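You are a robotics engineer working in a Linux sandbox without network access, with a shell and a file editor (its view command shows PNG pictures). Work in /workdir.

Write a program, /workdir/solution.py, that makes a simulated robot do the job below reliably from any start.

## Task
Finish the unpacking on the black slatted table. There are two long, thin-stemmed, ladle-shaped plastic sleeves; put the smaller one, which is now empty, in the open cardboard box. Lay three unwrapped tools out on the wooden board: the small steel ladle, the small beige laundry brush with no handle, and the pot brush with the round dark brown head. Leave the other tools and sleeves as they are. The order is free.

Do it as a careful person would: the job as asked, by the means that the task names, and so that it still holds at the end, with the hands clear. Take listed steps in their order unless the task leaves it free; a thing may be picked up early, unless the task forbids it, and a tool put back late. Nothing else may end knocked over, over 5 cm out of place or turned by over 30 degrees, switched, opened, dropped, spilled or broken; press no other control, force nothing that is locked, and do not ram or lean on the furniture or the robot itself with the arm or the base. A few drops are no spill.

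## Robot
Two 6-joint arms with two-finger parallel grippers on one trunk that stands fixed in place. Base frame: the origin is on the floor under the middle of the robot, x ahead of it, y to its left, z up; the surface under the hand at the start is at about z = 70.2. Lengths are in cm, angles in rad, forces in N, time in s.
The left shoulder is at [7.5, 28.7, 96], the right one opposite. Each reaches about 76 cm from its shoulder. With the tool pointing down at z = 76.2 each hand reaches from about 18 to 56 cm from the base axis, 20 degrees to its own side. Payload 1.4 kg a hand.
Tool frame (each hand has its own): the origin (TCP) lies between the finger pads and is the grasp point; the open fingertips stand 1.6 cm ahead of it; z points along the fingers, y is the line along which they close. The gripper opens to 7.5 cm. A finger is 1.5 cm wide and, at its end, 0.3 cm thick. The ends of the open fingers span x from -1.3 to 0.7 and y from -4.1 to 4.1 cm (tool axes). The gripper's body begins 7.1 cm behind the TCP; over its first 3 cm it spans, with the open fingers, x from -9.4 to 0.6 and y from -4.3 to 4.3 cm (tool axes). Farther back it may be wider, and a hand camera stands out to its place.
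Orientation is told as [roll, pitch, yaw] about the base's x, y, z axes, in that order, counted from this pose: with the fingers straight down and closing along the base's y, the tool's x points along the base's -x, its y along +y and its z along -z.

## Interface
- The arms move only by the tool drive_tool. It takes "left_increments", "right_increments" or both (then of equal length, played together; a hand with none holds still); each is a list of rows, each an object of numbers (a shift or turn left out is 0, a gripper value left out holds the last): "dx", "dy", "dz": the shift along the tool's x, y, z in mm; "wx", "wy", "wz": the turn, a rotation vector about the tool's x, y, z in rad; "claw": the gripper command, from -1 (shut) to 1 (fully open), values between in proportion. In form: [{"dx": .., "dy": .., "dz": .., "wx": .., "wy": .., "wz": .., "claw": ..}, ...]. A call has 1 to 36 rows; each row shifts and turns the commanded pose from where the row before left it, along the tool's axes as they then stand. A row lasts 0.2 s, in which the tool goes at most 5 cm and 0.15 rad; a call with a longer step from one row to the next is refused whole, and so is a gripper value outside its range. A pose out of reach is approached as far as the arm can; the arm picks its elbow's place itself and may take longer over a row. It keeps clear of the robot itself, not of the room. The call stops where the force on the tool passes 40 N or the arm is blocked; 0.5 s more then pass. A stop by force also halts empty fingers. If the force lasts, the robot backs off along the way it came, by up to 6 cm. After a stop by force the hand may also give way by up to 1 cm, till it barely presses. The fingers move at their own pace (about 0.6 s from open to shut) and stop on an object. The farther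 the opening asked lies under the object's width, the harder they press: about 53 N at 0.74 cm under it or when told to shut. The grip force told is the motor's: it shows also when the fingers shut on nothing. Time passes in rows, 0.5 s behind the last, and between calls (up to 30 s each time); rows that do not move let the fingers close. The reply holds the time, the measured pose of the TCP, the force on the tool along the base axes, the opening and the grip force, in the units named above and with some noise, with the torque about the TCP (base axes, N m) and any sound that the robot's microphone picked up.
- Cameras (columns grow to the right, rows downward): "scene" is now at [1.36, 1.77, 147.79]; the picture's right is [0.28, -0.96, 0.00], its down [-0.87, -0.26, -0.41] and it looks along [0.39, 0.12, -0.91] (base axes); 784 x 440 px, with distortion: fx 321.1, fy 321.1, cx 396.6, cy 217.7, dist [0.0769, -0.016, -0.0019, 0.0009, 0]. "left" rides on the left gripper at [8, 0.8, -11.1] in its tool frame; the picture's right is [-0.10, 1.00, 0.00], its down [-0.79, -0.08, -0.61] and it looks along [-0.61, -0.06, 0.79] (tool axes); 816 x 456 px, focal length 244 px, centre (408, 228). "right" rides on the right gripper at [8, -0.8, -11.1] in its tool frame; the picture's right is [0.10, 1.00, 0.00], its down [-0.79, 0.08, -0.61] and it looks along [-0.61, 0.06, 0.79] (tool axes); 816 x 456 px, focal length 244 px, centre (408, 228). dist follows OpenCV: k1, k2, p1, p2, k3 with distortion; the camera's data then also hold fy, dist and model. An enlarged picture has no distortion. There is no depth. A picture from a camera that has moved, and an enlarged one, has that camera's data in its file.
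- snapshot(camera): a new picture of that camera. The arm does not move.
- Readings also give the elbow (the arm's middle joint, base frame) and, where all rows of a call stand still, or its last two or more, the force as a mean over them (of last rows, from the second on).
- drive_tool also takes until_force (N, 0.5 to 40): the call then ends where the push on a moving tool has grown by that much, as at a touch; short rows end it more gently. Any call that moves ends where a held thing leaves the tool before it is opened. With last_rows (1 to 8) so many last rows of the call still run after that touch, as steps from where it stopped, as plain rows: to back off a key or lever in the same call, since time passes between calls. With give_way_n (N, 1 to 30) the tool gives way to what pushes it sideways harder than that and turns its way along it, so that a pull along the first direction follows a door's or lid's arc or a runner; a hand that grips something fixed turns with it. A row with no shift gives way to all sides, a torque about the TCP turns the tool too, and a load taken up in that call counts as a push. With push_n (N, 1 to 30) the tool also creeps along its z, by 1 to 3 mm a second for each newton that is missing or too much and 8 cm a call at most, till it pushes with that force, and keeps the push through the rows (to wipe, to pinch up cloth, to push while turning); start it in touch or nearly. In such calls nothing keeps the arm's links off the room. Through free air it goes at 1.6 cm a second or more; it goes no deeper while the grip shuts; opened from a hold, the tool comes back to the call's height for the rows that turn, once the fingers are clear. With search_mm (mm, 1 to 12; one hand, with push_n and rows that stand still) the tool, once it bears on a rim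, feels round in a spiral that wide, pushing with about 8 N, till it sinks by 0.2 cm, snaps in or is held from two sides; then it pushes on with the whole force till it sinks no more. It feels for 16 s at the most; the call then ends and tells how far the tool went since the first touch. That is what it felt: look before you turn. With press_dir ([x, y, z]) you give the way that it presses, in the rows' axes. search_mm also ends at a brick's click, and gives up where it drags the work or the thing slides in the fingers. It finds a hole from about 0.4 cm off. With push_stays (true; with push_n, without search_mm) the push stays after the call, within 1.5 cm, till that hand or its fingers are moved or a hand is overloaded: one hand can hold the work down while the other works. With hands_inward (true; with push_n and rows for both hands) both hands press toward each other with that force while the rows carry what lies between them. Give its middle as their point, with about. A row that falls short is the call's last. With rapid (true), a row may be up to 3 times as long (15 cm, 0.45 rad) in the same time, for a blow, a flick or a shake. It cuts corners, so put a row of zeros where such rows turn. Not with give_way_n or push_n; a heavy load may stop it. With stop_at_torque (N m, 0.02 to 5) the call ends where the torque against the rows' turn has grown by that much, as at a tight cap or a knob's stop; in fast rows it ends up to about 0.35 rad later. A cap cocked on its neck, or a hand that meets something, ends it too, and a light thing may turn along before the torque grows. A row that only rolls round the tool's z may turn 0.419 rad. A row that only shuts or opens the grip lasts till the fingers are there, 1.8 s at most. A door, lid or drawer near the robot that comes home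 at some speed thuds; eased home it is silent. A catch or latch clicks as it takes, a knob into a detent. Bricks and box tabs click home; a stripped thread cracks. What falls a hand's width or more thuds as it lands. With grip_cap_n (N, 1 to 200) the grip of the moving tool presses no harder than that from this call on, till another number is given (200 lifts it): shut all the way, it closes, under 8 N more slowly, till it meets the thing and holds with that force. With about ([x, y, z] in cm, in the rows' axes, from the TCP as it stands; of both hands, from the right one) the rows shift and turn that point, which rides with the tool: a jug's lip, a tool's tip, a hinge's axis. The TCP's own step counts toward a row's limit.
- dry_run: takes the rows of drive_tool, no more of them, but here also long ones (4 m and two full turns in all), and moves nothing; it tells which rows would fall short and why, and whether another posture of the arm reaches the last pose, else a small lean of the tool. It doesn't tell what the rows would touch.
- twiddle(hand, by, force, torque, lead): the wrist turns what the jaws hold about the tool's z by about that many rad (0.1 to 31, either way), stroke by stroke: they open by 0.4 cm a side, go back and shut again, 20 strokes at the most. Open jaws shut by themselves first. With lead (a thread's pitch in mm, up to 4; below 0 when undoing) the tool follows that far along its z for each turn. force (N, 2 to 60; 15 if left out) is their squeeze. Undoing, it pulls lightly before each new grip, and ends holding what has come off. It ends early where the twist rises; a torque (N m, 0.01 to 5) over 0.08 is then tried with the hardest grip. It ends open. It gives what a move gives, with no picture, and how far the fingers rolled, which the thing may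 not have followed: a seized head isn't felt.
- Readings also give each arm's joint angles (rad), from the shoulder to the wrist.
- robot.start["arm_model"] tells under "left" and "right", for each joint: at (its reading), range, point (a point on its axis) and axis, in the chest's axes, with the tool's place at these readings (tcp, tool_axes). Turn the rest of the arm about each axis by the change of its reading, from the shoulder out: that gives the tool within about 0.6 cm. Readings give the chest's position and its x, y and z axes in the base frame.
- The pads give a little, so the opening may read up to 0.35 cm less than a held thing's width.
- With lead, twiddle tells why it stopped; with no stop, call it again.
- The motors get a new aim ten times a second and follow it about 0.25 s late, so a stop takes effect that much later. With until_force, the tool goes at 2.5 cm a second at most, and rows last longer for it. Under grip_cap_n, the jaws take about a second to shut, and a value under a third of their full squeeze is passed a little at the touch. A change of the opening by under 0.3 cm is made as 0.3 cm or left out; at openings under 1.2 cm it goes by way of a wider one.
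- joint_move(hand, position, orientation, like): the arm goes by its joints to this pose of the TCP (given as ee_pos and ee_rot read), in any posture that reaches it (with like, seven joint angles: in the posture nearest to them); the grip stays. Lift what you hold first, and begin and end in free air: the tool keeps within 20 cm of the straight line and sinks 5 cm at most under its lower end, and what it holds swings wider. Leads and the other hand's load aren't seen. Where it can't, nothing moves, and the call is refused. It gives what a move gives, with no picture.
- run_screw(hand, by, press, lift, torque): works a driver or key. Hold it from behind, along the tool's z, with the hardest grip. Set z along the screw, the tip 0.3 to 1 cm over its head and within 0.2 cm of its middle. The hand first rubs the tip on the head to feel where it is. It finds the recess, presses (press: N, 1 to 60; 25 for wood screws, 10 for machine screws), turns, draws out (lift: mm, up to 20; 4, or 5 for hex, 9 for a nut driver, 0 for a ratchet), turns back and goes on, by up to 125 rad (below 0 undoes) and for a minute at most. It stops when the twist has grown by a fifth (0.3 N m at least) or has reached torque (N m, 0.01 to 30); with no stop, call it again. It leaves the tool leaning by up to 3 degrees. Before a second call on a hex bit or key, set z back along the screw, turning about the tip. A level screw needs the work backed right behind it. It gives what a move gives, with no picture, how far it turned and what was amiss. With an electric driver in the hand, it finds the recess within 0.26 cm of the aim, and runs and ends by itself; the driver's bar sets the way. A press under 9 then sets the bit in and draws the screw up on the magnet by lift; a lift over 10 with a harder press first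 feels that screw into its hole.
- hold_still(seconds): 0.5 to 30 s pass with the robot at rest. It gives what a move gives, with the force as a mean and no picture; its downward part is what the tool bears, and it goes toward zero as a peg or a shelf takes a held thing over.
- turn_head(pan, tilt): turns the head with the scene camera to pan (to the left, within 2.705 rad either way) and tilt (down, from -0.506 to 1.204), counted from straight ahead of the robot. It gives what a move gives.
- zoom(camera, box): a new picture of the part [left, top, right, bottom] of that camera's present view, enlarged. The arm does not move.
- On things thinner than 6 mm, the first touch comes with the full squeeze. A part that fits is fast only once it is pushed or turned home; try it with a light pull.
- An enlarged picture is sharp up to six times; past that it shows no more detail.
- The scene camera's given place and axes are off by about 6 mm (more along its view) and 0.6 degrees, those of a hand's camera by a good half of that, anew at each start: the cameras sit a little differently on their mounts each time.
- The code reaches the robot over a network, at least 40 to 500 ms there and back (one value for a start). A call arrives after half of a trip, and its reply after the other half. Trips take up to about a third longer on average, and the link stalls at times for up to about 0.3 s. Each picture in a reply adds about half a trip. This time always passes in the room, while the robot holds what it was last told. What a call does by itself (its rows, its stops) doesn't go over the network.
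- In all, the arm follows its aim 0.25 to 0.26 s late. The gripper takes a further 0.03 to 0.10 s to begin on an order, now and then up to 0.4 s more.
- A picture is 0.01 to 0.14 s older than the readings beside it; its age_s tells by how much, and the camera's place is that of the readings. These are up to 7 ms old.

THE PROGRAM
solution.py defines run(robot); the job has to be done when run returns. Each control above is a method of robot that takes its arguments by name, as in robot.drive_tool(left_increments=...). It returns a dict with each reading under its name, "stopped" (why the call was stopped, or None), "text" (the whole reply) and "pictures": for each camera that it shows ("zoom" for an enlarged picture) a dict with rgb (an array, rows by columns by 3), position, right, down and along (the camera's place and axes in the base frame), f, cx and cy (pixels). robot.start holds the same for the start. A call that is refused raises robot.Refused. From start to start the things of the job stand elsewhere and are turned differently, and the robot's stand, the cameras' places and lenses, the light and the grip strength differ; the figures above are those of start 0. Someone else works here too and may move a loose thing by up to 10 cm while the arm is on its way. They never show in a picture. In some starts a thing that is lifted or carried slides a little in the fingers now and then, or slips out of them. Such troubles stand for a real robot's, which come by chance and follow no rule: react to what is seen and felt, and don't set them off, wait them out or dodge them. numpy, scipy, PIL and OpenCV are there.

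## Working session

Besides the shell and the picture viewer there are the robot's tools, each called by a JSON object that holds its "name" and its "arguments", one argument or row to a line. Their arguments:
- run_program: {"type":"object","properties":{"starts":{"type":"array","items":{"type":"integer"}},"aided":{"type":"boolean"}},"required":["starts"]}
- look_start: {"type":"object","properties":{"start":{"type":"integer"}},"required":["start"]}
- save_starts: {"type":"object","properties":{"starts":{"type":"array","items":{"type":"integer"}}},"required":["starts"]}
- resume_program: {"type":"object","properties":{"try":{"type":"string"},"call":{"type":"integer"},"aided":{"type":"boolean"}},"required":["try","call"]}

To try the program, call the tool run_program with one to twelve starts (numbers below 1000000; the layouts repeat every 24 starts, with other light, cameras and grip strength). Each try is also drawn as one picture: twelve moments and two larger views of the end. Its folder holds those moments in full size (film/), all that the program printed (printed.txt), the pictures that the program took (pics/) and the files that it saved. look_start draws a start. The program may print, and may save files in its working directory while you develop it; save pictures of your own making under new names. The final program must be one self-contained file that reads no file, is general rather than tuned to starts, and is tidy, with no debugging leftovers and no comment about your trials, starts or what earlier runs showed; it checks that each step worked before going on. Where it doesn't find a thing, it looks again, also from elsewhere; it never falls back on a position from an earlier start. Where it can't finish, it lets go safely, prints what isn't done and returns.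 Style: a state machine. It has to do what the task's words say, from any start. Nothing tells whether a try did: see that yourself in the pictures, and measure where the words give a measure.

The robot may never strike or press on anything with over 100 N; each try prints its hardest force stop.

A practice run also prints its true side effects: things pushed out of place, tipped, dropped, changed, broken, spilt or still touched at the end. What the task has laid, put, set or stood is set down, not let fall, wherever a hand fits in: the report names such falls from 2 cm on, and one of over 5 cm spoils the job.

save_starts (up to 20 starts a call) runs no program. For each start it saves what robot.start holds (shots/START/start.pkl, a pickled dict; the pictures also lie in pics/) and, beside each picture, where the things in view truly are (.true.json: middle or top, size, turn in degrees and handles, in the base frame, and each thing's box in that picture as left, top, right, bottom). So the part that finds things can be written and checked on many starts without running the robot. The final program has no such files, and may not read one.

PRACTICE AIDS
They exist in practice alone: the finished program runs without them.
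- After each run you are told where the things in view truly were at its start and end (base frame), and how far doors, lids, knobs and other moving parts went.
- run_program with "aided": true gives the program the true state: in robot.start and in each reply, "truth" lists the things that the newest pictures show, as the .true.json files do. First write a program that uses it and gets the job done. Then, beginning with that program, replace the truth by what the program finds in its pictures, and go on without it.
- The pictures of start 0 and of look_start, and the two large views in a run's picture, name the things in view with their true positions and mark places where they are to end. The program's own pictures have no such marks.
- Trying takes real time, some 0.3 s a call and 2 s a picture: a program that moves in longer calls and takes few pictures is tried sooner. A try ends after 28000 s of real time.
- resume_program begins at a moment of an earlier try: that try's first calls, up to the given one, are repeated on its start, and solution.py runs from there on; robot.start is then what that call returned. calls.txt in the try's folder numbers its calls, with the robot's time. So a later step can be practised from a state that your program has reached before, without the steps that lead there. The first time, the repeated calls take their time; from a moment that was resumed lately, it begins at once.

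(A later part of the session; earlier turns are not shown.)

```bash
cd /workdir/dev && cat m3.py
```

```text
# ------------------------------------------------------------------ the robot

FREE_PACE, LADEN_PACE, FINE_PACE, CREEP_PACE = 3.2, 1.5, 0.8, 0.04    # cm a row


class Interrupted(Exception):
    """A move was stopped, or a step turned out not to have worked."""


class Arm:
    """One arm: its kinematics, the offset between its readings and its real hand, and its moves.

    Joint frames (`read`, `aim`, `forward`) are in the robot's own reckoning; all others are real.
    """

    LINKS = (26.4, 25.22, 7.39)
    STRAIGHT = 0.2403                           # the elbow's reading with the arm stretched
    TCP = np.array([4.4, 0.0, 16.65])           # from the wrist, in tool axes
    LOW = np.array([-2.45, -1.45, 0.38, -1.45, -1.4, -1.97])
    HIGH = np.array([2.45, 1.95, 2.95, 1.45, 1.4, 1.97])

    def __init__(self, robot, hand):
        self.robot, self.hand = robot, hand
        self.side = 1 if hand == 'left' else -1
        self.shoulder = np.array([6.0, 30.0 * self.side, 96.0])
        self.twist = np.zeros(3)                # how the hand is really turned, in the wrist's axes
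        self.shift = np.array([0, 0, -0.35])    # and how it is really shifted
        self.mount = 0.0                        # how far sideways its camera really sits
        self.top_pace = FREE_PACE
        self.adrift = False                     # whether `aim` may differ from what the motors are told
        self.jammed = False                     # whether its last stop was by force
        self.cramped = False                    # whether its last move was hindered by the robot's body
        self.note(robot.start)
        self.aim = self.read

    def note(self, reply):
        rotation = Rotation.from_euler('xyz', reply[self.hand + '_ee_rot']).as_matrix()
        self.read = np.array(reply[self.hand + '_ee_pos'], float), rotation @ FINGERS_DOWN
        self.opening, self.squeeze = reply[self.hand + '_opening'], reply[self.hand + '_finger_force']
        self.cramped = "robot's body" in reply['text']

    # -- kinematics

    def knuckles(self, joints):
        """The places of the shoulder, the elbow and the wrist's two joints."""
        out = level(joints[0])
        tilts = np.cumsum(joints[1:4]) - [0, self.STRAIGHT, 0]
        links = [n * (np.sin(t) * out + np.cos(t) * UP) for n, t in zip(self.LINKS, tilts)]
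        return np.cumsum([self.shoulder + 2 * out] + links, axis=0)

    def forward(self, joints):
        swing, shoulder, elbow, wrist, sideways, roll = joints
        axes = (turn([0, 0, swing]) @ turn([0, shoulder + elbow + wrist, 0])
                @ turn([-sideways, 0, 0]) @ turn([0, 0, roll]))
        return self.knuckles(joints)[-1] + axes @ self.TCP, axes

    def inverse(self, frame):
        """The joints for a frame, the elbow stretched at most, and the reach that is to spare."""
        upper, fore, last = self.LINKS
        wrist = frame[0] - frame[1] @ self.TCP - self.shoulder
        swing = np.arctan2(wrist[1], wrist[0])
        axes = turn([0, 0, -swing]) @ frame[1]
        tilt = np.arctan2(axes[0, 2], axes[2, 2]) % (2 * np.pi)
        sideways = np.arcsin(np.clip(axes[1, 2], -1, 1))
        out, up = np.hypot(*wrist[:2]) - 2 - last * np.sin(tilt), wrist[2] - last * np.cos(tilt)
        span = np.hypot(out, up)
        cosine = (span ** 2 - upper ** 2 - fore ** 2) / (2 * upper * fore)
        bend = np.arccos(np.clip(cosine, -1, np.cos(self.LOW[2] - self.STRAIGHT)))
        shoulder = np.arctan2(out, up) - np.arctan2(fore * np.sin(bend), upper + fore * np.cos(bend))
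        elbow = bend + self.STRAIGHT
        roll = np.arctan2(axes[1, 0], axes[1, 1])
        return np.array([swing, shoulder, elbow, tilt - shoulder - elbow, sideways, roll]), upper + fore - span

    def nearest(self, frame):
        return np.clip(self.inverse(frame)[0], self.LOW, self.HIGH)

    def skew(self, frame, twist):
        return turn(turn([0, 0, -self.inverse(frame)[0][5]]) @ twist)

    def real(self, frame):
        return frame[0] + self.shift, frame[1] @ self.skew(frame, self.twist)

    def reckoned(self, frame):
        return frame[0] - self.shift, frame[1] @ self.skew(frame, -self.twist)

    @property
    def frame(self):
        return self.real(self.read)

    def ease(self, frame):
        """How comfortably the hand reaches a frame: 1 with room to spare, 0 at a limit."""
        joints, spare = self.inverse(self.reckoned(frame))
        leeway = np.minimum(self.HIGH - joints, joints - self.LOW)
        leeway[2] = self.HIGH[2] - joints[2]
        return min(1.0, spare / 2.0, leeway.min() / 0.2)

    def stance(self, swing, tucked=False):
        """The joints with the hand held high over the table, or tucked in close to the shoulder."""
        return np.array([swing, -0.12, 1.84, 1.4, 0, 0] if tucked else [swing, 0, 1.7, 1.1, 0, 0])

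    # -- moves

    def drive(self, rows, **options):
        for k in range(0, len(rows), 36):
            reply = self.robot.drive_tool(**{self.hand + '_increments': rows[k:k + 36]}, **options)
            self.note(reply)
            short = 'out of reach' in reply['text']
            if short or reply['stopped']:
                self.aim = self.read
                self.adrift |= short
                self.jammed = bool(reply['stopped']) and 'left the tool' not in reply['stopped']
                if self.jammed or 'claw' not in rows[0]:
                    raise Interrupted(reply['stopped'] or 'the arm fell short')

    def follow(self, path, pace=FREE_PACE):
        """Go through a list of joint positions at about `pace` cm a row."""
        path = np.array([self.nearest(self.aim)] + list(path))
        frames = [self.forward(joints) for joints in path]
        lengths = [max(np.linalg.norm(b[0] - a[0]), 30 * np.linalg.norm(turn_between(a[1], b[1])), 20 * step)
                   for a, b, step in zip(frames, frames[1:], abs(np.diff(path, axis=0)).max(1))]
        along = np.cumsum([0] + lengths)
        count = int(along[-1] / min(pace, self.top_pace) * 1.2) + 1
        even = np.arange(1, count + 1) / count
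        rows = []
        for s in along[-1] * (even - 0.2 * np.sin(2 * np.pi * even) / (2 * np.pi)):
            goal = self.forward([np.interp(s, along, column) for column in path.T])
            step = [*self.aim[1].T @ (goal[0] - self.aim[0]) * 10, *turn_between(self.aim[1], goal[1])]
            rows.append(dict(zip(('dx', 'dy', 'dz', 'wx', 'wy', 'wz'), map(float, step))))
            self.aim = goal
        self.drive(rows)

    def line(self, start, shift, rotation=(0, 0, 0)):
        """The joints along a straight move from a joint frame, as far as the arm reaches."""
        count = int(max(np.linalg.norm(shift), 15 * np.linalg.norm(rotation))) + 1
        return [self.nearest((start[0] + np.multiply(shift, s), turn(np.multiply(rotation, s)) @ start[1]))
                for s in np.arange(1, count + 1) / count]

    def nudge(self, shift, rotation=(0, 0, 0)):
        self.follow(self.line(self.aim, shift, rotation), FINE_PACE)

    def settle(self, goal, tries=3, within=0.15):
        """Bring the hand to a nearby frame, making up for the joints' give but never bearing down hard."""
        wanted = self.reckoned(goal)[0]
        for _ in range(tries):
            position, axes = self.frame
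            shift, rotation = goal[0] - position, axes @ turn_between(axes, goal[1])
            if max(np.linalg.norm(shift), 8 * np.linalg.norm(rotation)) < within:
                break
            deepest = max(0.5, wanted[2] - self.read[0][2] + 2.2)
            aim = np.clip(self.aim[0] + shift, wanted - [1.2, 1.2, deepest], wanted + [1.2, 1.2, 3])
            if np.linalg.norm(aim - self.aim[0]) < 0.05 < np.linalg.norm(shift) - within:
                break
            self.nudge(aim - self.aim[0], rotation)

    def press_on(self, goal):
        """Come down to about this frame, till the hand lags enough to bear lightly on what is there."""
        self.settle(moved(goal, 1.2 * UP))
        height = self.frame[0][2]
        for pressed in np.arange(1, 8) * 0.6:
            self.nudge(-0.6 * UP)
            if pressed - (height - self.frame[0][2]) > 1.2 and self.frame[0][2] < goal[0][2] + 0.7:
                break

    def relax(self):
        """Stop bearing on whatever the hand has come down on."""
        lag = self.read[0] - self.aim[0]
        if lag[2] > 1:
            self.nudge(lag * (1 - 0.8 / lag[2]))

    def open(self, width):
        self.drive([{'claw': float(np.clip(width / 3.75 - 1, -1, 1))}])

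    def shut(self, force):
        self.drive([{'claw': -1.0}] * 3, grip_cap_n=force)

    def pinch(self, width):
        """Close on a film by position, since a capped grip first meets thin things with its full squeeze."""
        self.drive([{'claw': width / 3.75 - 1}] * 3, grip_cap_n=200)

    def stand(self, swing):
        """Go to a stance by the robot's own planner, which knows its body and leaves the aim exact."""
        goal = self.forward(self.stance(swing))
        orientation = Rotation.from_matrix(goal[1] @ FINGERS_DOWN).as_euler('xyz')
        reply = self.robot.joint_move(hand=self.hand, position=goal[0].tolist(), orientation=orientation.tolist())
        self.note(reply)
        self.aim, self.adrift = self.read if reply['stopped'] else goal, False
        if reply['stopped']:
            raise Interrupted(reply['stopped'])

    # -- camera

    def raw_picture(self):
        picture = camera_picture(self.robot.snapshot(camera=self.hand), self.hand, sway=0.04)
        picture['cast'] = colour_cast(picture['rgb'])
        half = self.opening / 2
        body = [(x, y, z) for x in (0.6, -4) for y in (-5.5, 5.5) for z in (-6.6, -12)]
        fingers = [[(0.5, s * half, 1.7), (0.5, s * (half + 0.5), 1.7), (-1.4, s * (half - 0.2), 1.7),
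                    (0.7, s * (half + 3.2), -6.2), (0.7, s * (half - 0.2), -7), (-6, s * (half - 0.2), -6)]
                   for s in (1, -1)]
        for piece in [body] + fingers:
            fill_hull(picture['clear'], project(picture, self.read[0] + np.array(piece) @ self.read[1].T), 0)
        return picture

    def corrected(self, picture, read):
        position, axes = self.real(read)
        return reposed(picture, read[0], axes @ read[1].T, position - read[0] + self.mount * axes[:, 1])

    def picture(self):
        return self.corrected(self.raw_picture(), self.read)

    def blot_out(self, picture):
        """Mark where this arm stands in the way in a picture from the head."""
        position, axes = self.frame
        hand = position + np.array([(-4, 0, -9), (-0.5, 0, 0), CAMERA]) @ axes.T
        points = np.vstack([self.knuckles(self.nearest(self.read)), hand])
        cube = np.array(list(product((-1, 1), repeat=3)))
        for a, b, half in ((0, 1, 4.5), (1, 2, 4.5), (2, 3, 4.2), (3, 4, 4.5), (4, 5, 3.2), (4, 6, 1.5)):
            fill_hull(picture['clear'], project(picture, np.vstack(points[[a, b], None] + half * cube)), 0)


def camera_picture(reply, key, sway=0.005):
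    """A picture with its camera's data; `sway` is the angle by which its aim may still be off."""
    picture = dict(reply['pictures'][key], sway=sway)
    picture.update({k: np.array(picture[k], float) for k in ('position', 'right', 'down', 'along')})
    picture['clear'] = np.full(picture['rgb'].shape[:2], 255, np.uint8)
    picture['grain'] = speckle(picture['rgb'])
    return picture


class Head:
    """The scene camera and the offset of its mount."""

    TILT = 1.0

    def __init__(self, robot):
        self.robot = robot
        self.offset = np.zeros(6)    # shift and turn, along the picture's right, down and view
        self.pan, self.wide = 0.0, None

    def face(self, pan):
        self.pan = float(pan)
        self.robot.turn_head(pan=self.pan, tilt=self.TILT)

    def raw_overview(self):
        self.wide = camera_picture(self.robot.snapshot(camera='scene'), 'scene')
        self.wide['cast'] = colour_cast(self.wide['rgb'])
        return self.wide

    def raw_close_up(self, point):
        size = np.array(self.wide['rgb'].shape[1::-1])
        box = size * 0.88 * self.wide['f'] / size[0]
        corner = np.clip(project(self.wide, point) - box / 2, 0, size - box)
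        reply = self.robot.zoom(camera='scene', box=[int(n) for n in (*corner, *corner + box)])
        return {**camera_picture(reply, 'zoom'), 'cast': self.wide['cast']}

    def corrected(self, picture):
        axes = np.column_stack([self.wide[k] for k in ('right', 'down', 'along')])
        return reposed(picture, picture['position'], turn(axes @ self.offset[3:]), axes @ self.offset[:3])

    def close_up(self, point):
        return self.corrected(self.raw_close_up(point))

    def pictures(self):
        """The whole view, and the reachable part of it enlarged."""
        overview = self.corrected(self.raw_overview())
        tiles = [turn([0, 0, self.pan]) @ [x, y, TABLE] for x in (70, 36) for y in (23, -19)]
        return [overview] + [self.close_up(point) for point in tiles]


def calibrate(head, arms, poses, shots):
    """Find the offsets of the head camera and the hands that make all their pictures agree.

    `poses` holds the board and the box; each shot is (owner, name, raw picture, arm reading, pose
    as first seen in it). Returns the poses that go with the offsets.
    """
    spread = np.r_[0.35, 0.35, 0.7, [0.007] * 3, np.tile([0.3, 0.3, 0.3, 0.05, 0.05, 0.05], 2), [30.0] * 6]
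    start = np.r_[np.zeros(6), np.tile([0, 0, -0.35, 0, 0, 0], 2), np.ravel([p[:3] for p in poses.values()])]

    def adopt(values):
        head.offset = values[:6]
        for arm, own in zip(arms, values[6:18].reshape(2, 6)):
            arm.shift, arm.twist = own[:3], own[3:]
        pictures = [head.corrected(picture) if owner is head else owner.corrected(picture, read)
                    for owner, _, picture, read, _ in shots]
        return pictures, {name: Pose(*place) for name, place in zip(poses, values[18:].reshape(2, 3))}

    def misfits(values, edges):
        pictures, places = adopt(values)
        off = [edge_misfits(picture, places[shot[1]], own, search)
               for picture, shot, own in zip(pictures, shots, edges)]
        return np.concatenate(off + [(values - start) / spread])

    values = start
    for search in (18, 10, 5, 3):
        pictures, places = adopt(values)
        edges = [outline_edges(picture, MODELS[name].parts, first if values is start else places[name], search)
                 for picture, (_, name, _, _, first) in zip(pictures, shots)]
        values = least_squares(misfits, values, args=(edges,), x_scale=np.minimum(spread, 0.3)).x
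    return adopt(values)[1]
```

```bash
cd /workdir/dev && cat m4.py
```

```text
# ------------------------------------------------------------------ what is where

class World:
    """The poses of the known things, and a map of everything else on the table."""

    ROBOT = np.array(row_of_posts((PLATE[0] - 1, -41), (PLATE[0] - 1, 41), 1, PLATE[2] + 0.5)
                     + [(0, y, 15, PLATE[2] + 0.5) for y in (-27, -14, 0, 14, 27)]
                     + [(6, y, 6.5, 125) for y in (-30, 30)] + [(0, 0, 6, 160)], float)

    def __init__(self):
        self.poses = {}
        self.laid = set()    # the things that the robot has laid down flat
        self.fallen = set()  # the tools that have slipped from the hand and are yet to be laid down
        self.clutter = np.zeros((0, 4))
        self.not_sleeve = None    # once the sleeve may be crumpled: the clutter as it was before
        self.boxed = False        # whether the hand has seen the sleeve lying in the box
        self.balked = []          # the places to which a thing would not go down
        self.flops = Counter()    # how often each (name, hold) has failed to take the thing
        self.table = self.bare = None
        self.mapped = set()       # the things that the head saw when it last mapped the table

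    def support(self, pose):
        """The height of what lies under a place: the board, the box's floor or the table."""
        for name, size, height in (('board', BOARD, BOARD_TOP), ('box', BOX, BOX_FLOOR)):
            if name in self.poses and (abs(self.poses[name].inward(pose.at)[:2]) < size[:2]).all():
                return height
        return TABLE

    def odd_ways(self, name):
        """How a thing may be resting other than flat."""
        if name == 'laundry brush' and name in self.fallen:
            return [ON_EDGE]
        return [PROPPED] if name == 'pot brush' and name not in self.laid else []

    def has_prop(self, pose):
        """Whether enough may lie about the pot brush's head to prop it up."""
        near = np.hypot(*(self.clutter[:, :2] - pose.outward([4.6, 0, 0])[:2]).T) < 9
        return near.sum() > 45 or 'pot brush' not in self.mapped | self.fallen

    def restings(self, eye, name, pose):
        """The ways a thing could lie that would be seen where this pose is."""
        if name not in GRIPS:
            return [pose]
        ways = []
        for way in [dict(z=self.support(pose))] + self.odd_ways(name):
            x, y = flatten(eye, pose.at + 1.5 * UP, way['z'] + 1.5)
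            ways.append(Pose(x, y, pose.yaw, **way))
        return [way for way in ways if not way.pitch or self.has_prop(way)]

    def best_of(self, pictures, name, guesses):
        eye = pictures[0]['position']
        fits = [refine(pictures, name, way) for guess in guesses for way in self.restings(eye, name, guess)]
        return max(((score - 0.05 * bool(pose.roll), pose) for score, pose in fits), key=lambda fit: fit[0])

    def find(self, pictures, name, around=None, reach=14.0, lenience=0.0):
        """Look where the thing was last, then all round; note and return its pose, or None."""
        if name == 'sleeve' and (self.boxed or shows_in_box(pictures, self.poses['box'])):
            self.poses[name] = self.poses['box']._replace(z=BOX_FLOOR)
            return self.poses[name]
        sure = MODELS[name].sure - lenience
        if name == 'sleeve' and self.not_sleeve is not None:
            pictures, sure = [blotted(picture, self.not_sleeve, 0.7) for picture in pictures], 0.38
        last = self.poses.get(name)
        score, pose = self.best_of(pictures, name, [last]) if last else (0, None)
        if score < sure + (0.18 if name in self.fallen else 0.08):
            guess = around or last
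            guesses = {guess, *(guess._replace(**way) for way in self.odd_ways(name))}
            others = [other for guess in guesses for other in hunt(pictures, name, guess, reach)]
            score, pose = max((score, pose), self.best_of(pictures, name, others), key=lambda fit: fit[0])
        where_laid = name in self.laid and last and pose.distance(last) < 2
        if score < sure - (0.1 if where_laid else 0):
            return None
        self.poses[name] = pose
        return pose

    def expect_crumpled_sleeve(self):
        if self.not_sleeve is None:
            self.not_sleeve = self.clutter[:, [0, 1, 3]] + 0.8 * UP

    def has_moved(self, pictures, name):
        """Whether a thing, though partly hidden, fits clearly better elsewhere; if so, note where."""
        old = self.poses[name]
        stays, _ = map_around(pictures, name, old, 4, 0.15).match(name, old, [old.yaw], 0.9, blur=1.5)[0]
        score, new = self.best_of(pictures, name, hunt(pictures, name, old, 12)[:2])
        if score < max(stays + 0.1, 0.35) or new.distance(old) < 1.5:
            return False
        self.poses[name] = new = new._replace(yaw=old.yaw + wrap(new.yaw - old.yaw, np.pi))
        for rider, pose in self.poses.items():
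            if pose.z == (BOARD_TOP if name == 'board' else BOX_FLOOR):
                x, y, _ = new.outward(old.inward(pose.at))
                self.poses[rider] = pose._replace(x=x, y=y, yaw=pose.yaw + new.yaw - old.yaw)
        return True

    def map_table(self, pictures, middle):
        """Tell the bare black table from whatever else shows besides the known things."""
        view = self.table = Map(pictures, middle.at[:2] - 60, middle.at[:2] + 60, TABLE + 0.8, 0.4)
        value = view.rgb.max(-1)
        bright = value > max(60, 2.3 * np.percentile(value[view.seen > 0], 20))
        busy = cv2.morphologyEx(np.uint8(bright & ~view.sheen(bright)), cv2.MORPH_OPEN, np.ones((3, 3)))
        known, top, hidden = np.zeros_like(busy), np.zeros_like(busy), np.uint8(view.seen == 0)
        _, patches, sizes, _ = cv2.connectedComponentsWithStats(1 - (busy | hidden), connectivity=4)
        wide = (patches > 0) & (sizes[patches, cv2.CC_STAT_AREA] * view.cell ** 2 > 60)
        fill_hull(top, np.argwhere(wide)[:, ::-1], 1)    # what is bright outside it is the floor
        for name, pose in self.poses.items():
            for _, points in MODELS[name].parts:
                fill_hull(hidden if name in ('box', 'cup') else known, view.cells(pose.outward(points)), 1)
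        busy[cv2.dilate(known | hidden, np.ones((5, 5))) > 0] = 0
        rows, columns = np.nonzero((busy & top)[::2, ::2])
        places = view.low + np.column_stack([columns, rows]) * 2 * view.cell
        self.clutter = np.column_stack([places, np.tile([0.4, TABLE], (len(places), 1))])
        self.bare = cv2.distanceTransform(1 - (busy | hidden), cv2.DIST_L2, 5) * view.cell
        self.mapped = set(self.poses)

    def obstacles(self, without, clutter_height):
        known = [posts_of(name, pose) for name, pose in self.poses.items() if name != without]
        return np.vstack([self.ROBOT, self.clutter + [0, 0, 0, clutter_height]] + known)

    def elbow_room(self, name, places):
        """For rows of x, y, yaw: how much bare table would be left all round the thing lying there."""
        posts = np.array(MODELS[name].posts)
        discs = spread_out(posts, places)
        cells = (discs - self.table.low) / self.table.cell
        bare = self.bare.copy()
        for other, pose in self.poses.items():
            if other != name:
                cover = np.ones(bare.shape, np.uint8)
                for x, y, radius, _ in posts_of(other, pose):
                    centre = np.round(((x, y) - self.table.low) / self.table.cell).astype(int)
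                    cv2.circle(cover, tuple(centre.tolist()), round(radius / self.table.cell), 0, -1)
                bare = np.minimum(bare, cv2.distanceTransform(cover, cv2.DIST_L2, 5) * self.table.cell)
        return (map_coordinates(bare, [cells[..., 1], cells[..., 0]], order=1) - posts[:, 2]).min(-1)

    def lies_free(self, name):
        return self.elbow_room(name, np.array([self.poses[name][:3]]))[0] > 0

    def in_place(self, name):
        pose = self.poses.get(name)
        if pose is None or name in self.fallen:
            return False
        if name == 'sleeve':
            return pose.z == BOX_FLOOR
        earlier = [other for other in TOOLS[:TOOLS.index(name)] if self.in_place(other)]
        return (inset(name, pose, self.poses['board'], BOARD) > -1.2
                and all(gap(posts_of(name, pose), posts_of(o, self.poses[o])) > -1.0 for o in earlier))


def spread_out(posts, places):
    """The middles of a thing's posts for each row of x, y, yaw."""
    turned = (posts[:, 0] + 1j * posts[:, 1]) * np.exp(1j * places[..., 2:3])
    return np.stack([places[..., :1] + turned.real, places[..., 1:2] + turned.imag], -1)


# ------------------------------------------------------------------ planning

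# A hold: the arm, where along the thing it grips, its heading from the thing's axis, and its lean.
Hold = namedtuple('Hold', 'arm place heading lean')
Plan = namedtuple('Plan', 'merit name hold target drag', defaults=(None,))
LEANS = np.radians([-20, -10, 0, 10, 20, 28, 35, 41, 46, 50, 54])
FEASIBLE = 0.1
KEEP_OUT = 0.5    # the share of the wanted clearance that the robot itself keeps from its body

# Ways to draw a brush over the table: the pads press on its top at a `place` along it, or, where the hand
# has to lean too far for them to bear, the fingers hook over its far rim, `beyond` that place.
Drag = namedtuple('Drag', 'place beyond height opening leans flaw')
DRAGS = {
    'laundry brush': (Drag(0, 0.0, 4.1, 3.2, np.radians([20, 28, 35]), 0.0),
                      Drag(0, 3.4, 3.0, 5.2, np.radians([41, 46, 50, 54]), 0.1),
                      Drag(0, 2.6, 3.5, 5.4, np.radians([54, 58]), 0.4)),
    'pot brush': (Drag(4.6, 0.0, 4.7, 2.0, np.radians([0, 10, 20, 28, 35]), 0.0),),
}
DRAG_LEAN = np.radians(35)    # the most at which the pads bear
STROKE_OPENING = 1.4


def hold_frame(name, pose, hold, drag=None):
    heading = pose.yaw + hold.heading
    ahead = (drag.beyond - 1.2 * np.sin(hold.lean)) if drag else -GRIPS[name].lead * np.sin(hold.lean)
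    position = pose.outward([hold.place, 0, (drag or GRIPS[name]).height]) + ahead * level(heading)
    return position, tool_axes(heading, hold.lean)


def squared(hold):
    """The hold once the closing fingers have turned the thing square to them."""
    return hold._replace(heading=hold.heading - wrap(hold.heading, np.pi))


def drag_frames(name, pose, spot, hold, drag):
    """The hand along a drag; it rights itself as it comes nearer."""
    leans = np.linspace(hold.lean, min(hold.lean, DRAG_LEAN), 6)
    for place, lean in zip(np.linspace(pose, spot, 6), leans):
        yield hold_frame(name, Pose(*place), hold._replace(lean=lean), drag)


def hand_pucks(frame, opening):
    """The hand as upright cylinders: rows of x, y, radius, bottom, and the clearance wanted."""
    half = opening / 2
    pair = [(0.3, half + 0.1, 1.2, 0.45, 1), (-0.9, half + 0.1, 1.2, 0.45, 1),
            (-0.5, half + 0.3, -2, 1, 1.5), (-2.2, half + 0.3, -2, 1, 1.5),
            (-1, half + 1, -5.5, 1.7, 2), (-4.5, half + 1, -5.5, 1.7, 2),
            (-1.6, 3.2, -9, 2.3, 2.5), (-7.2, 3.2, -9, 2.3, 2.5)]
    single = [(-4.4, 0, -14, 4, 3), (-4.4, 0, -21, 4.5, 3), (-9, 0, -19, 3.5, 3),
              (3.5, 0, -11.1, 1, 3), (*CAMERA, 1.8, 3)]
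    balls = np.array([(x, s * y, z, r, want) for x, y, z, r, want in pair for s in (1, -1)] + single)
    centres = frame[0] + balls[:, :3] @ frame[1].T
    bottoms = centres[:, 2] - balls[:, 3]
    bottoms[:4] += 0.8    # the fingertips are meant to come close to what a thing lies on
    return np.column_stack([centres[:, :2], balls[:, 3], bottoms, balls[:, 4]])


def load_pucks(name, pose):
    posts = np.array(MODELS[name].posts, float)
    bottoms = pose.outward(posts[:, :3] * [1, 1, 0])
    return np.column_stack([bottoms[:, :2], posts[:, 2], bottoms[:, 2] - GRIPS[name].droop,
                            np.full(len(posts), 3)])


def room(pucks, posts, ground=TABLE):
    """The least clearance, as a share of what is wanted; heights are known twice as well as places."""
    near = posts[np.hypot(*(posts[:, :2] - pucks[0, :2]).T) < 26 + posts[:, 2]]
    beside = cdist(pucks[:, :2], near[:, :2]) - pucks[:, 2:3] - near[:, 2]
    clearance = np.maximum(beside, 2 * (pucks[:, 3:4] - near[:, 3])).min(1, initial=99)
    return (np.minimum(clearance, 2 * (pucks[:, 3] - ground)) / pucks[:, 4]).min()


class Planner:
    """Chooses how to move one thing in the world as it now stands; `daring` gives up some margin."""

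    def __init__(self, world, arms, name, daring=0.0):
        self.world, self.arms, self.name, self.daring = world, arms, name, daring
        self.grip = GRIPS[name]
        self.posts = world.obstacles(without=name, clutter_height=2.2)
        places = self.places_in_box() if name == 'sleeve' else self.places_on_board()
        self.targets = [place for place in places if not any(map(place[1].is_like, world.balked))]

    def comfort(self, arm, frame, opening):
        """The least of the arm's ease, the hand's room, and what it has over the robot's own keep-out margin."""
        ease = arm.ease(frame) + self.daring
        if ease <= 0:
            return ease
        from_body = room(hand_pucks(arm.reckoned(frame), opening), World.ROBOT, ground=0)
        from_things = room(hand_pucks(frame, opening), self.posts)
        return min(ease, (from_body - KEEP_OUT) / (1 - KEEP_OUT), from_things + 2 * self.daring)

    def holds(self, pose):
        """The feasible ways to take the thing, as (comfort, flaw, hold), best first."""
        found, own = [], posts_of(self.name, pose)
        for arm, place, skew, flip, lean in product(self.arms, self.grip.places, self.grip.skews, (0, np.pi), LEANS):
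            hold = Hold(arm, place, skew + flip, lean)
            frame = hold_frame(self.name, pose, hold)
            comfort = self.comfort(arm, frame, self.grip.opening)
            if comfort > FEASIBLE and room(hand_pucks(frame, 0)[-2:], own) > FEASIBLE:
                rank = self.grip.places.index(place)
                flaw = rank * (0.1 + 0.3 * rank * pose.pitch) + 1.5 * abs(skew) + 0.25 * abs(lean - 0.15)
                found.append((comfort, flaw + 0.3 * self.world.flops[self.name, hold], hold))
        return sorted(found, key=lambda option: option[1] - option[0])

    def pair_up(self, pose, holds, targets):
        """The best plan from some holds and some (worth, target), or None."""
        best = None
        for (comfort, flaw, hold), (worth, target) in product(holds, targets):
            if best and comfort - flaw + worth <= best.merit:
                continue
            frame = ride(hold_frame(self.name, pose, squared(hold)), pose, target)
            least = min(comfort, self.comfort(hold.arm, frame, self.grip.release - 0.5))
            if least > FEASIBLE and (not best or least - flaw + worth > best.merit):
                best = Plan(least - flaw + worth, self.name, hold, target)
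        return best

    def places_in_box(self):
        """Places for the sleeve; tilting it lets the hand lean clear of the walls."""
        box, found = self.world.poses['box'], []
        tilts = [(pitch, 0) for pitch in (0, -0.2, 0.2, -0.4, 0.4)] + [(0, roll) for roll in (-0.5, 0.5, -0.6, 0.6)]
        for x, y, skew, flip in product((0, -1.5, 1.5, -2.8, 2.8), (0, -2, 2, -3.5, 3.5), (0, -0.25, 0.25), (0, np.pi)):
            target = Pose(*box.outward([x, y, 0])[:2], box.yaw + skew + flip, BOX_FLOOR)
            spare = inset(self.name, target, box, BOX)
            if spare > 1.2:
                found += [(0.1 * (min(spare, 3.5) - 3.5) - 0.3 * abs(pitch) - (0.3 if self.daring else 1.5) * abs(roll),
                           target._replace(pitch=pitch, roll=roll)) for pitch, roll in tilts]
        return sorted(found, key=lambda option: -option[0])

    def places_on_board(self):
        """Places for this tool that leave the most room for all three, by many random climbs at once."""
        board, poses = self.world.poses['board'], self.world.poses
        rng, count = np.random.default_rng(0), 160
        places, strides, away = {}, {}, np.arctan2(board.y, board.x) - board.yaw
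        for name in TOOLS:
            yaw = poses[name].yaw - board.yaw if name in poses else away
            if name != self.name and self.world.in_place(name):
                places[name], strides[name] = np.tile([*board.inward(poses[name].at)[:2], yaw], (count, 1)), 0
            elif name == 'laundry brush':
                places[name], strides[name] = rng.uniform(-1, 1, (count, 3)) * [8, 4, np.pi], [1, 1, 0]
            else:
                along = [0, 0, np.round(wrap(away if name == 'pot brush' else yaw) / np.pi) * np.pi]
                places[name], strides[name] = rng.uniform(-1, 1, (count, 3)) * [2, 5, 0.3] + along, [1, 1, 0.08]
        posts = {name: np.array(MODELS[name].posts) for name in TOOLS}
        shoulders = board.inward([arm.shoulder for arm in self.arms])[:, :2]

        def reach_to_spare(name, places):
            """Roughly: by how much the wrist stays within reach with the hand leaning far."""
            sides = (-1,) if name == 'pot brush' else (-1, 1)
            wrists = spread_out(np.array([(GRIPS[name].places[0] + 13.5 * side, 0) for side in sides]), places)
            return 55.5 - np.linalg.norm(wrists[:, :, None] - shoulders, axis=-1).min((1, 2))

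        def slack(places):
            discs = {name: spread_out(posts[name], places[name]) for name in TOOLS}
            gaps = [((BOARD[:2] - abs(discs[name])).min(-1) - posts[name][:, 2]).min(-1) + 0.3 for name in TOOLS]
            gaps += [reach_to_spare(name, places[name]) for name in TOOLS if strides[name]]
            for a, b in zip(TOOLS, TOOLS[1:] + TOOLS[:1]):
                apart = np.linalg.norm(discs[a][:, :, None] - discs[b][:, None], axis=-1)
                gaps.append((apart - posts[a][:, 2:3] - posts[b][:, 2]).min((1, 2)))
            return -np.log(np.exp(-3 * np.array(gaps)).sum(0)) / 3

        value = slack(places)
        for stride in np.geomspace(1.5, 0.08, 250):
            tried = {name: places[name] + stride * rng.normal(size=(count, 3)) * strides[name] for name in TOOLS}
            new = slack(tried)
            for name in TOOLS:
                places[name][new > value] = tried[name][new > value]
            value = np.maximum(value, new)
        return [(0.7 * (value[k] - value.max()),
                 Pose(*board.outward([*places[self.name][k, :2], 0])[:2],
                      board.yaw + places[self.name][k, 2], BOARD_TOP))
                for k in np.argsort(-value)[:80] if value[k] > value.max() - 1.2]

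    def direct(self, pose):
        return self.pair_up(pose, self.holds(pose)[:24], self.targets)

    def bare_spots(self, yaws, cost):
        """Poses on bare table, cheapest first; cost takes rows of x, y, yaw."""
        places = np.array(list(product(range(10, 75, 2), range(-75, 76, 2), yaws)), float)
        spare = self.world.elbow_room(self.name, places)
        places, spare = places[spare > 1.5], spare[spare > 1.5]
        costs = cost(places) - 0.2 * np.minimum(spare, 4)
        return [(-costs[k], Pose(*places[k])) for k in np.argsort(costs)]

    def first_that_helps(self, plans):
        """Of plans that end on the table, an early one from which the thing can go straight to its place."""
        pairs = ((plan, self.direct(plan.target)) for plan in islice(filter(None, plans), 40))
        helpful = islice((pair for pair in pairs if pair[1]), 6)
        return max(helpful, key=lambda pair: pair[0].merit + pair[1].merit, default=(None,))[0]

    def relay(self, pose, holds):
        """Put the thing down where it can be taken anew, by the other hand if need be."""
        home = self.world.poses['box' if self.name == 'sleeve' else 'board']
        spots = self.bare_spots(np.arange(0, 2 * np.pi, np.pi / 12),
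                                lambda p: 0.01 * np.hypot(p[:, 0] - home.x, p[:, 1] - home.y)
                                + 0.3 * abs(wrap(p[:, 2] - home.yaw, np.pi)))
        plans = (self.pair_up(pose, holds[:6], [spot]) for spot in spots[:1500] if spot[1].distance(pose) > 3)
        return self.first_that_helps(plan for plan in plans if plan and plan.merit - spots[0][0] > -0.3)

    def drag_to(self, pose, spot):
        path = np.linspace(pose[:3], spot[:3], 6)
        spare = self.world.elbow_room(self.name, path)
        if spare[1:].min() < min(1.0, spare[0]):
            return None
        best, midway = None, Pose(*path[2])
        for arm, slant, drag in product(self.arms, (0, -0.35, 0.35), DRAGS[self.name]):
            heading = np.arctan2(*(midway.at - arm.shoulder)[1::-1]) + slant
            straight_back = spot.yaw == pose.yaw and (pose.at - spot.at) @ level(heading) > 0.85 * pose.distance(spot)
            if drag.beyond and not straight_back:
                continue
            for hold in (Hold(arm, drag.place, heading - midway.yaw, lean) for lean in drag.leans):
                frames = drag_frames(self.name, pose, spot, hold, drag)
                comforts = list(takewhile(lambda comfort: comfort > 0.3,
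                                          (self.comfort(arm, frame, drag.opening) for frame in frames)))
                if len(comforts) == len(path):
                    merit = min(comforts) - 0.2 * (abs(slant) + hold.lean) - drag.flaw
                    if not best or merit > best.merit:
                        best = Plan(merit, self.name, hold, spot, drag)
        return best

    def drag(self, pose):
        """Draw a brush under the fingertips to where they can get round it."""
        if self.name not in DRAGS or pose.z != TABLE:
            return None
        spots = self.bare_spots(pose.yaw + np.array([0, -0.35, 0.35, -0.7, 0.7]),
                                lambda p: 0.04 * np.hypot(p[:, 0] - pose.x, p[:, 1] - pose.y)
                                + 0.3 * abs(p[:, 2] - pose.yaw))
        holds = [Hold(*way) for way in product(self.arms, self.grip.places[:1], (0, np.pi), LEANS[2:7:2])]
        handy = (spot for _, spot in spots[:1500] if spot.distance(pose) > 3 and any(
            hold.arm.ease(moved(hold_frame(self.name, spot, hold), 2 * level(spot.yaw + hold.heading))) == 1
            for hold in holds))
        return self.first_that_helps(self.drag_to(pose, spot) for spot in handy)

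    def stroke(self, pose):
        """For a brush on its edge: (merit, arm, start, end) of a stroke that tips it toward bare table."""
        middle, options = pose.outward([0, 0, 1.2]), []
        for way in (level(pose.yaw + np.pi / 2), level(pose.yaw - np.pi / 2)):
            spare = self.world.elbow_room(self.name, np.array([[*(middle + 4.4 * way)[:2], pose.yaw]]))[0]
            for arm, slant, lean in product(self.arms, (0, -0.35, 0.35, -0.7, 0.7), LEANS[2:]):
                outward = middle - arm.shoulder
                axes = tool_axes(np.arctan2(outward[1], outward[0]) + slant, lean)
                start, end = ((middle + along * way + up * UP, axes) for along, up in ((-3.5, 4.6), (1.8, 3.0)))
                comfort = min(self.comfort(arm, frame, STROKE_OPENING) for frame in (start, end))
                if comfort > FEASIBLE:
                    merit = comfort + 0.2 * (min(spare, 2) - lean - abs(slant)) - 0.005 * way @ outward
                    options.append((merit, arm, start, end))
        return max(options, key=lambda option: option[0], default=None)

    def plan(self):
        pose = self.world.poses[self.name]
        holds = self.holds(pose)
        direct = self.pair_up(pose, holds, self.targets)
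        if self.name != 'laundry brush':
            return direct or self.relay(pose, holds) or self.drag(pose)
        if not direct:
            return self.drag(pose) or self.relay(pose, holds)
        drag = direct.merit < 0.25 and self.drag(pose)
        return drag if drag and self.direct(drag.target).merit > direct.merit + 0.2 else direct


def out_from_under_plate(pucks):
    """The shortest level shift that takes the pucks clear of the plate that carries the arms."""
    depths = np.add(PLATE[:2], 3) + pucks[:, 2:3] - abs(pucks[:, :2])
    ahead, aside = depths[(depths > 0).all(1)].max(0, initial=0)
    return np.array([ahead, 0, 0] if ahead <= aside else [0, aside * np.sign(pucks[0, 1]), 0])


def route(world, arm, goal, load=None):
    """Joints up, across and down to a frame, as low as clears everything; load is (name, pose, frame)."""
    posts = world.obstacles(without=load and load[0], clutter_height=6)
    goal, best = arm.reckoned(goal), None

    def carried(frame):
        name, pose, taken = load
        pucks = load_pucks(name, pose)
        pucks[:, [0, 1, 3]] = frame[0] + (pucks[:, [0, 1, 3]] - taken[0]) @ taken[1] @ frame[1].T
        return pucks

    def clearance(joints):
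        frame = arm.real(arm.forward(joints))
        pucks = np.vstack([hand_pucks(frame, arm.opening) - [0, 0, 0, 1, 0]] + ([carried(frame)] if load else []))
        pucks[:, 4] = 4.5
        return room(pucks, posts)

    start, lead = arm.aim, []
    if load and start[0][2] < PLATE[2] and (way_out := out_from_under_plate(carried(arm.real(start)))).any():
        lifted = moved(start, UP * max(0, TABLE + 7 - start[0][2]))
        lead = arm.line(start, lifted[0] - start[0]) + arm.line(lifted, way_out)
        start = moved(lifted, way_out)
    for height in range(78, 101, 2):
        rise = arm.line(start, UP * max(0, height - start[0][2]))
        fall = arm.line(goal, UP * max(0, height - goal[0][2]))[::-1] + [arm.nearest(goal)]
        across = list(np.linspace(rise[-1], fall[0], 25))
        least = min(map(clearance, across))
        if not best or least > best[0]:
            best = least, lead + rise + across + fall
        if least >= 1:
            break
    return best[1]
```

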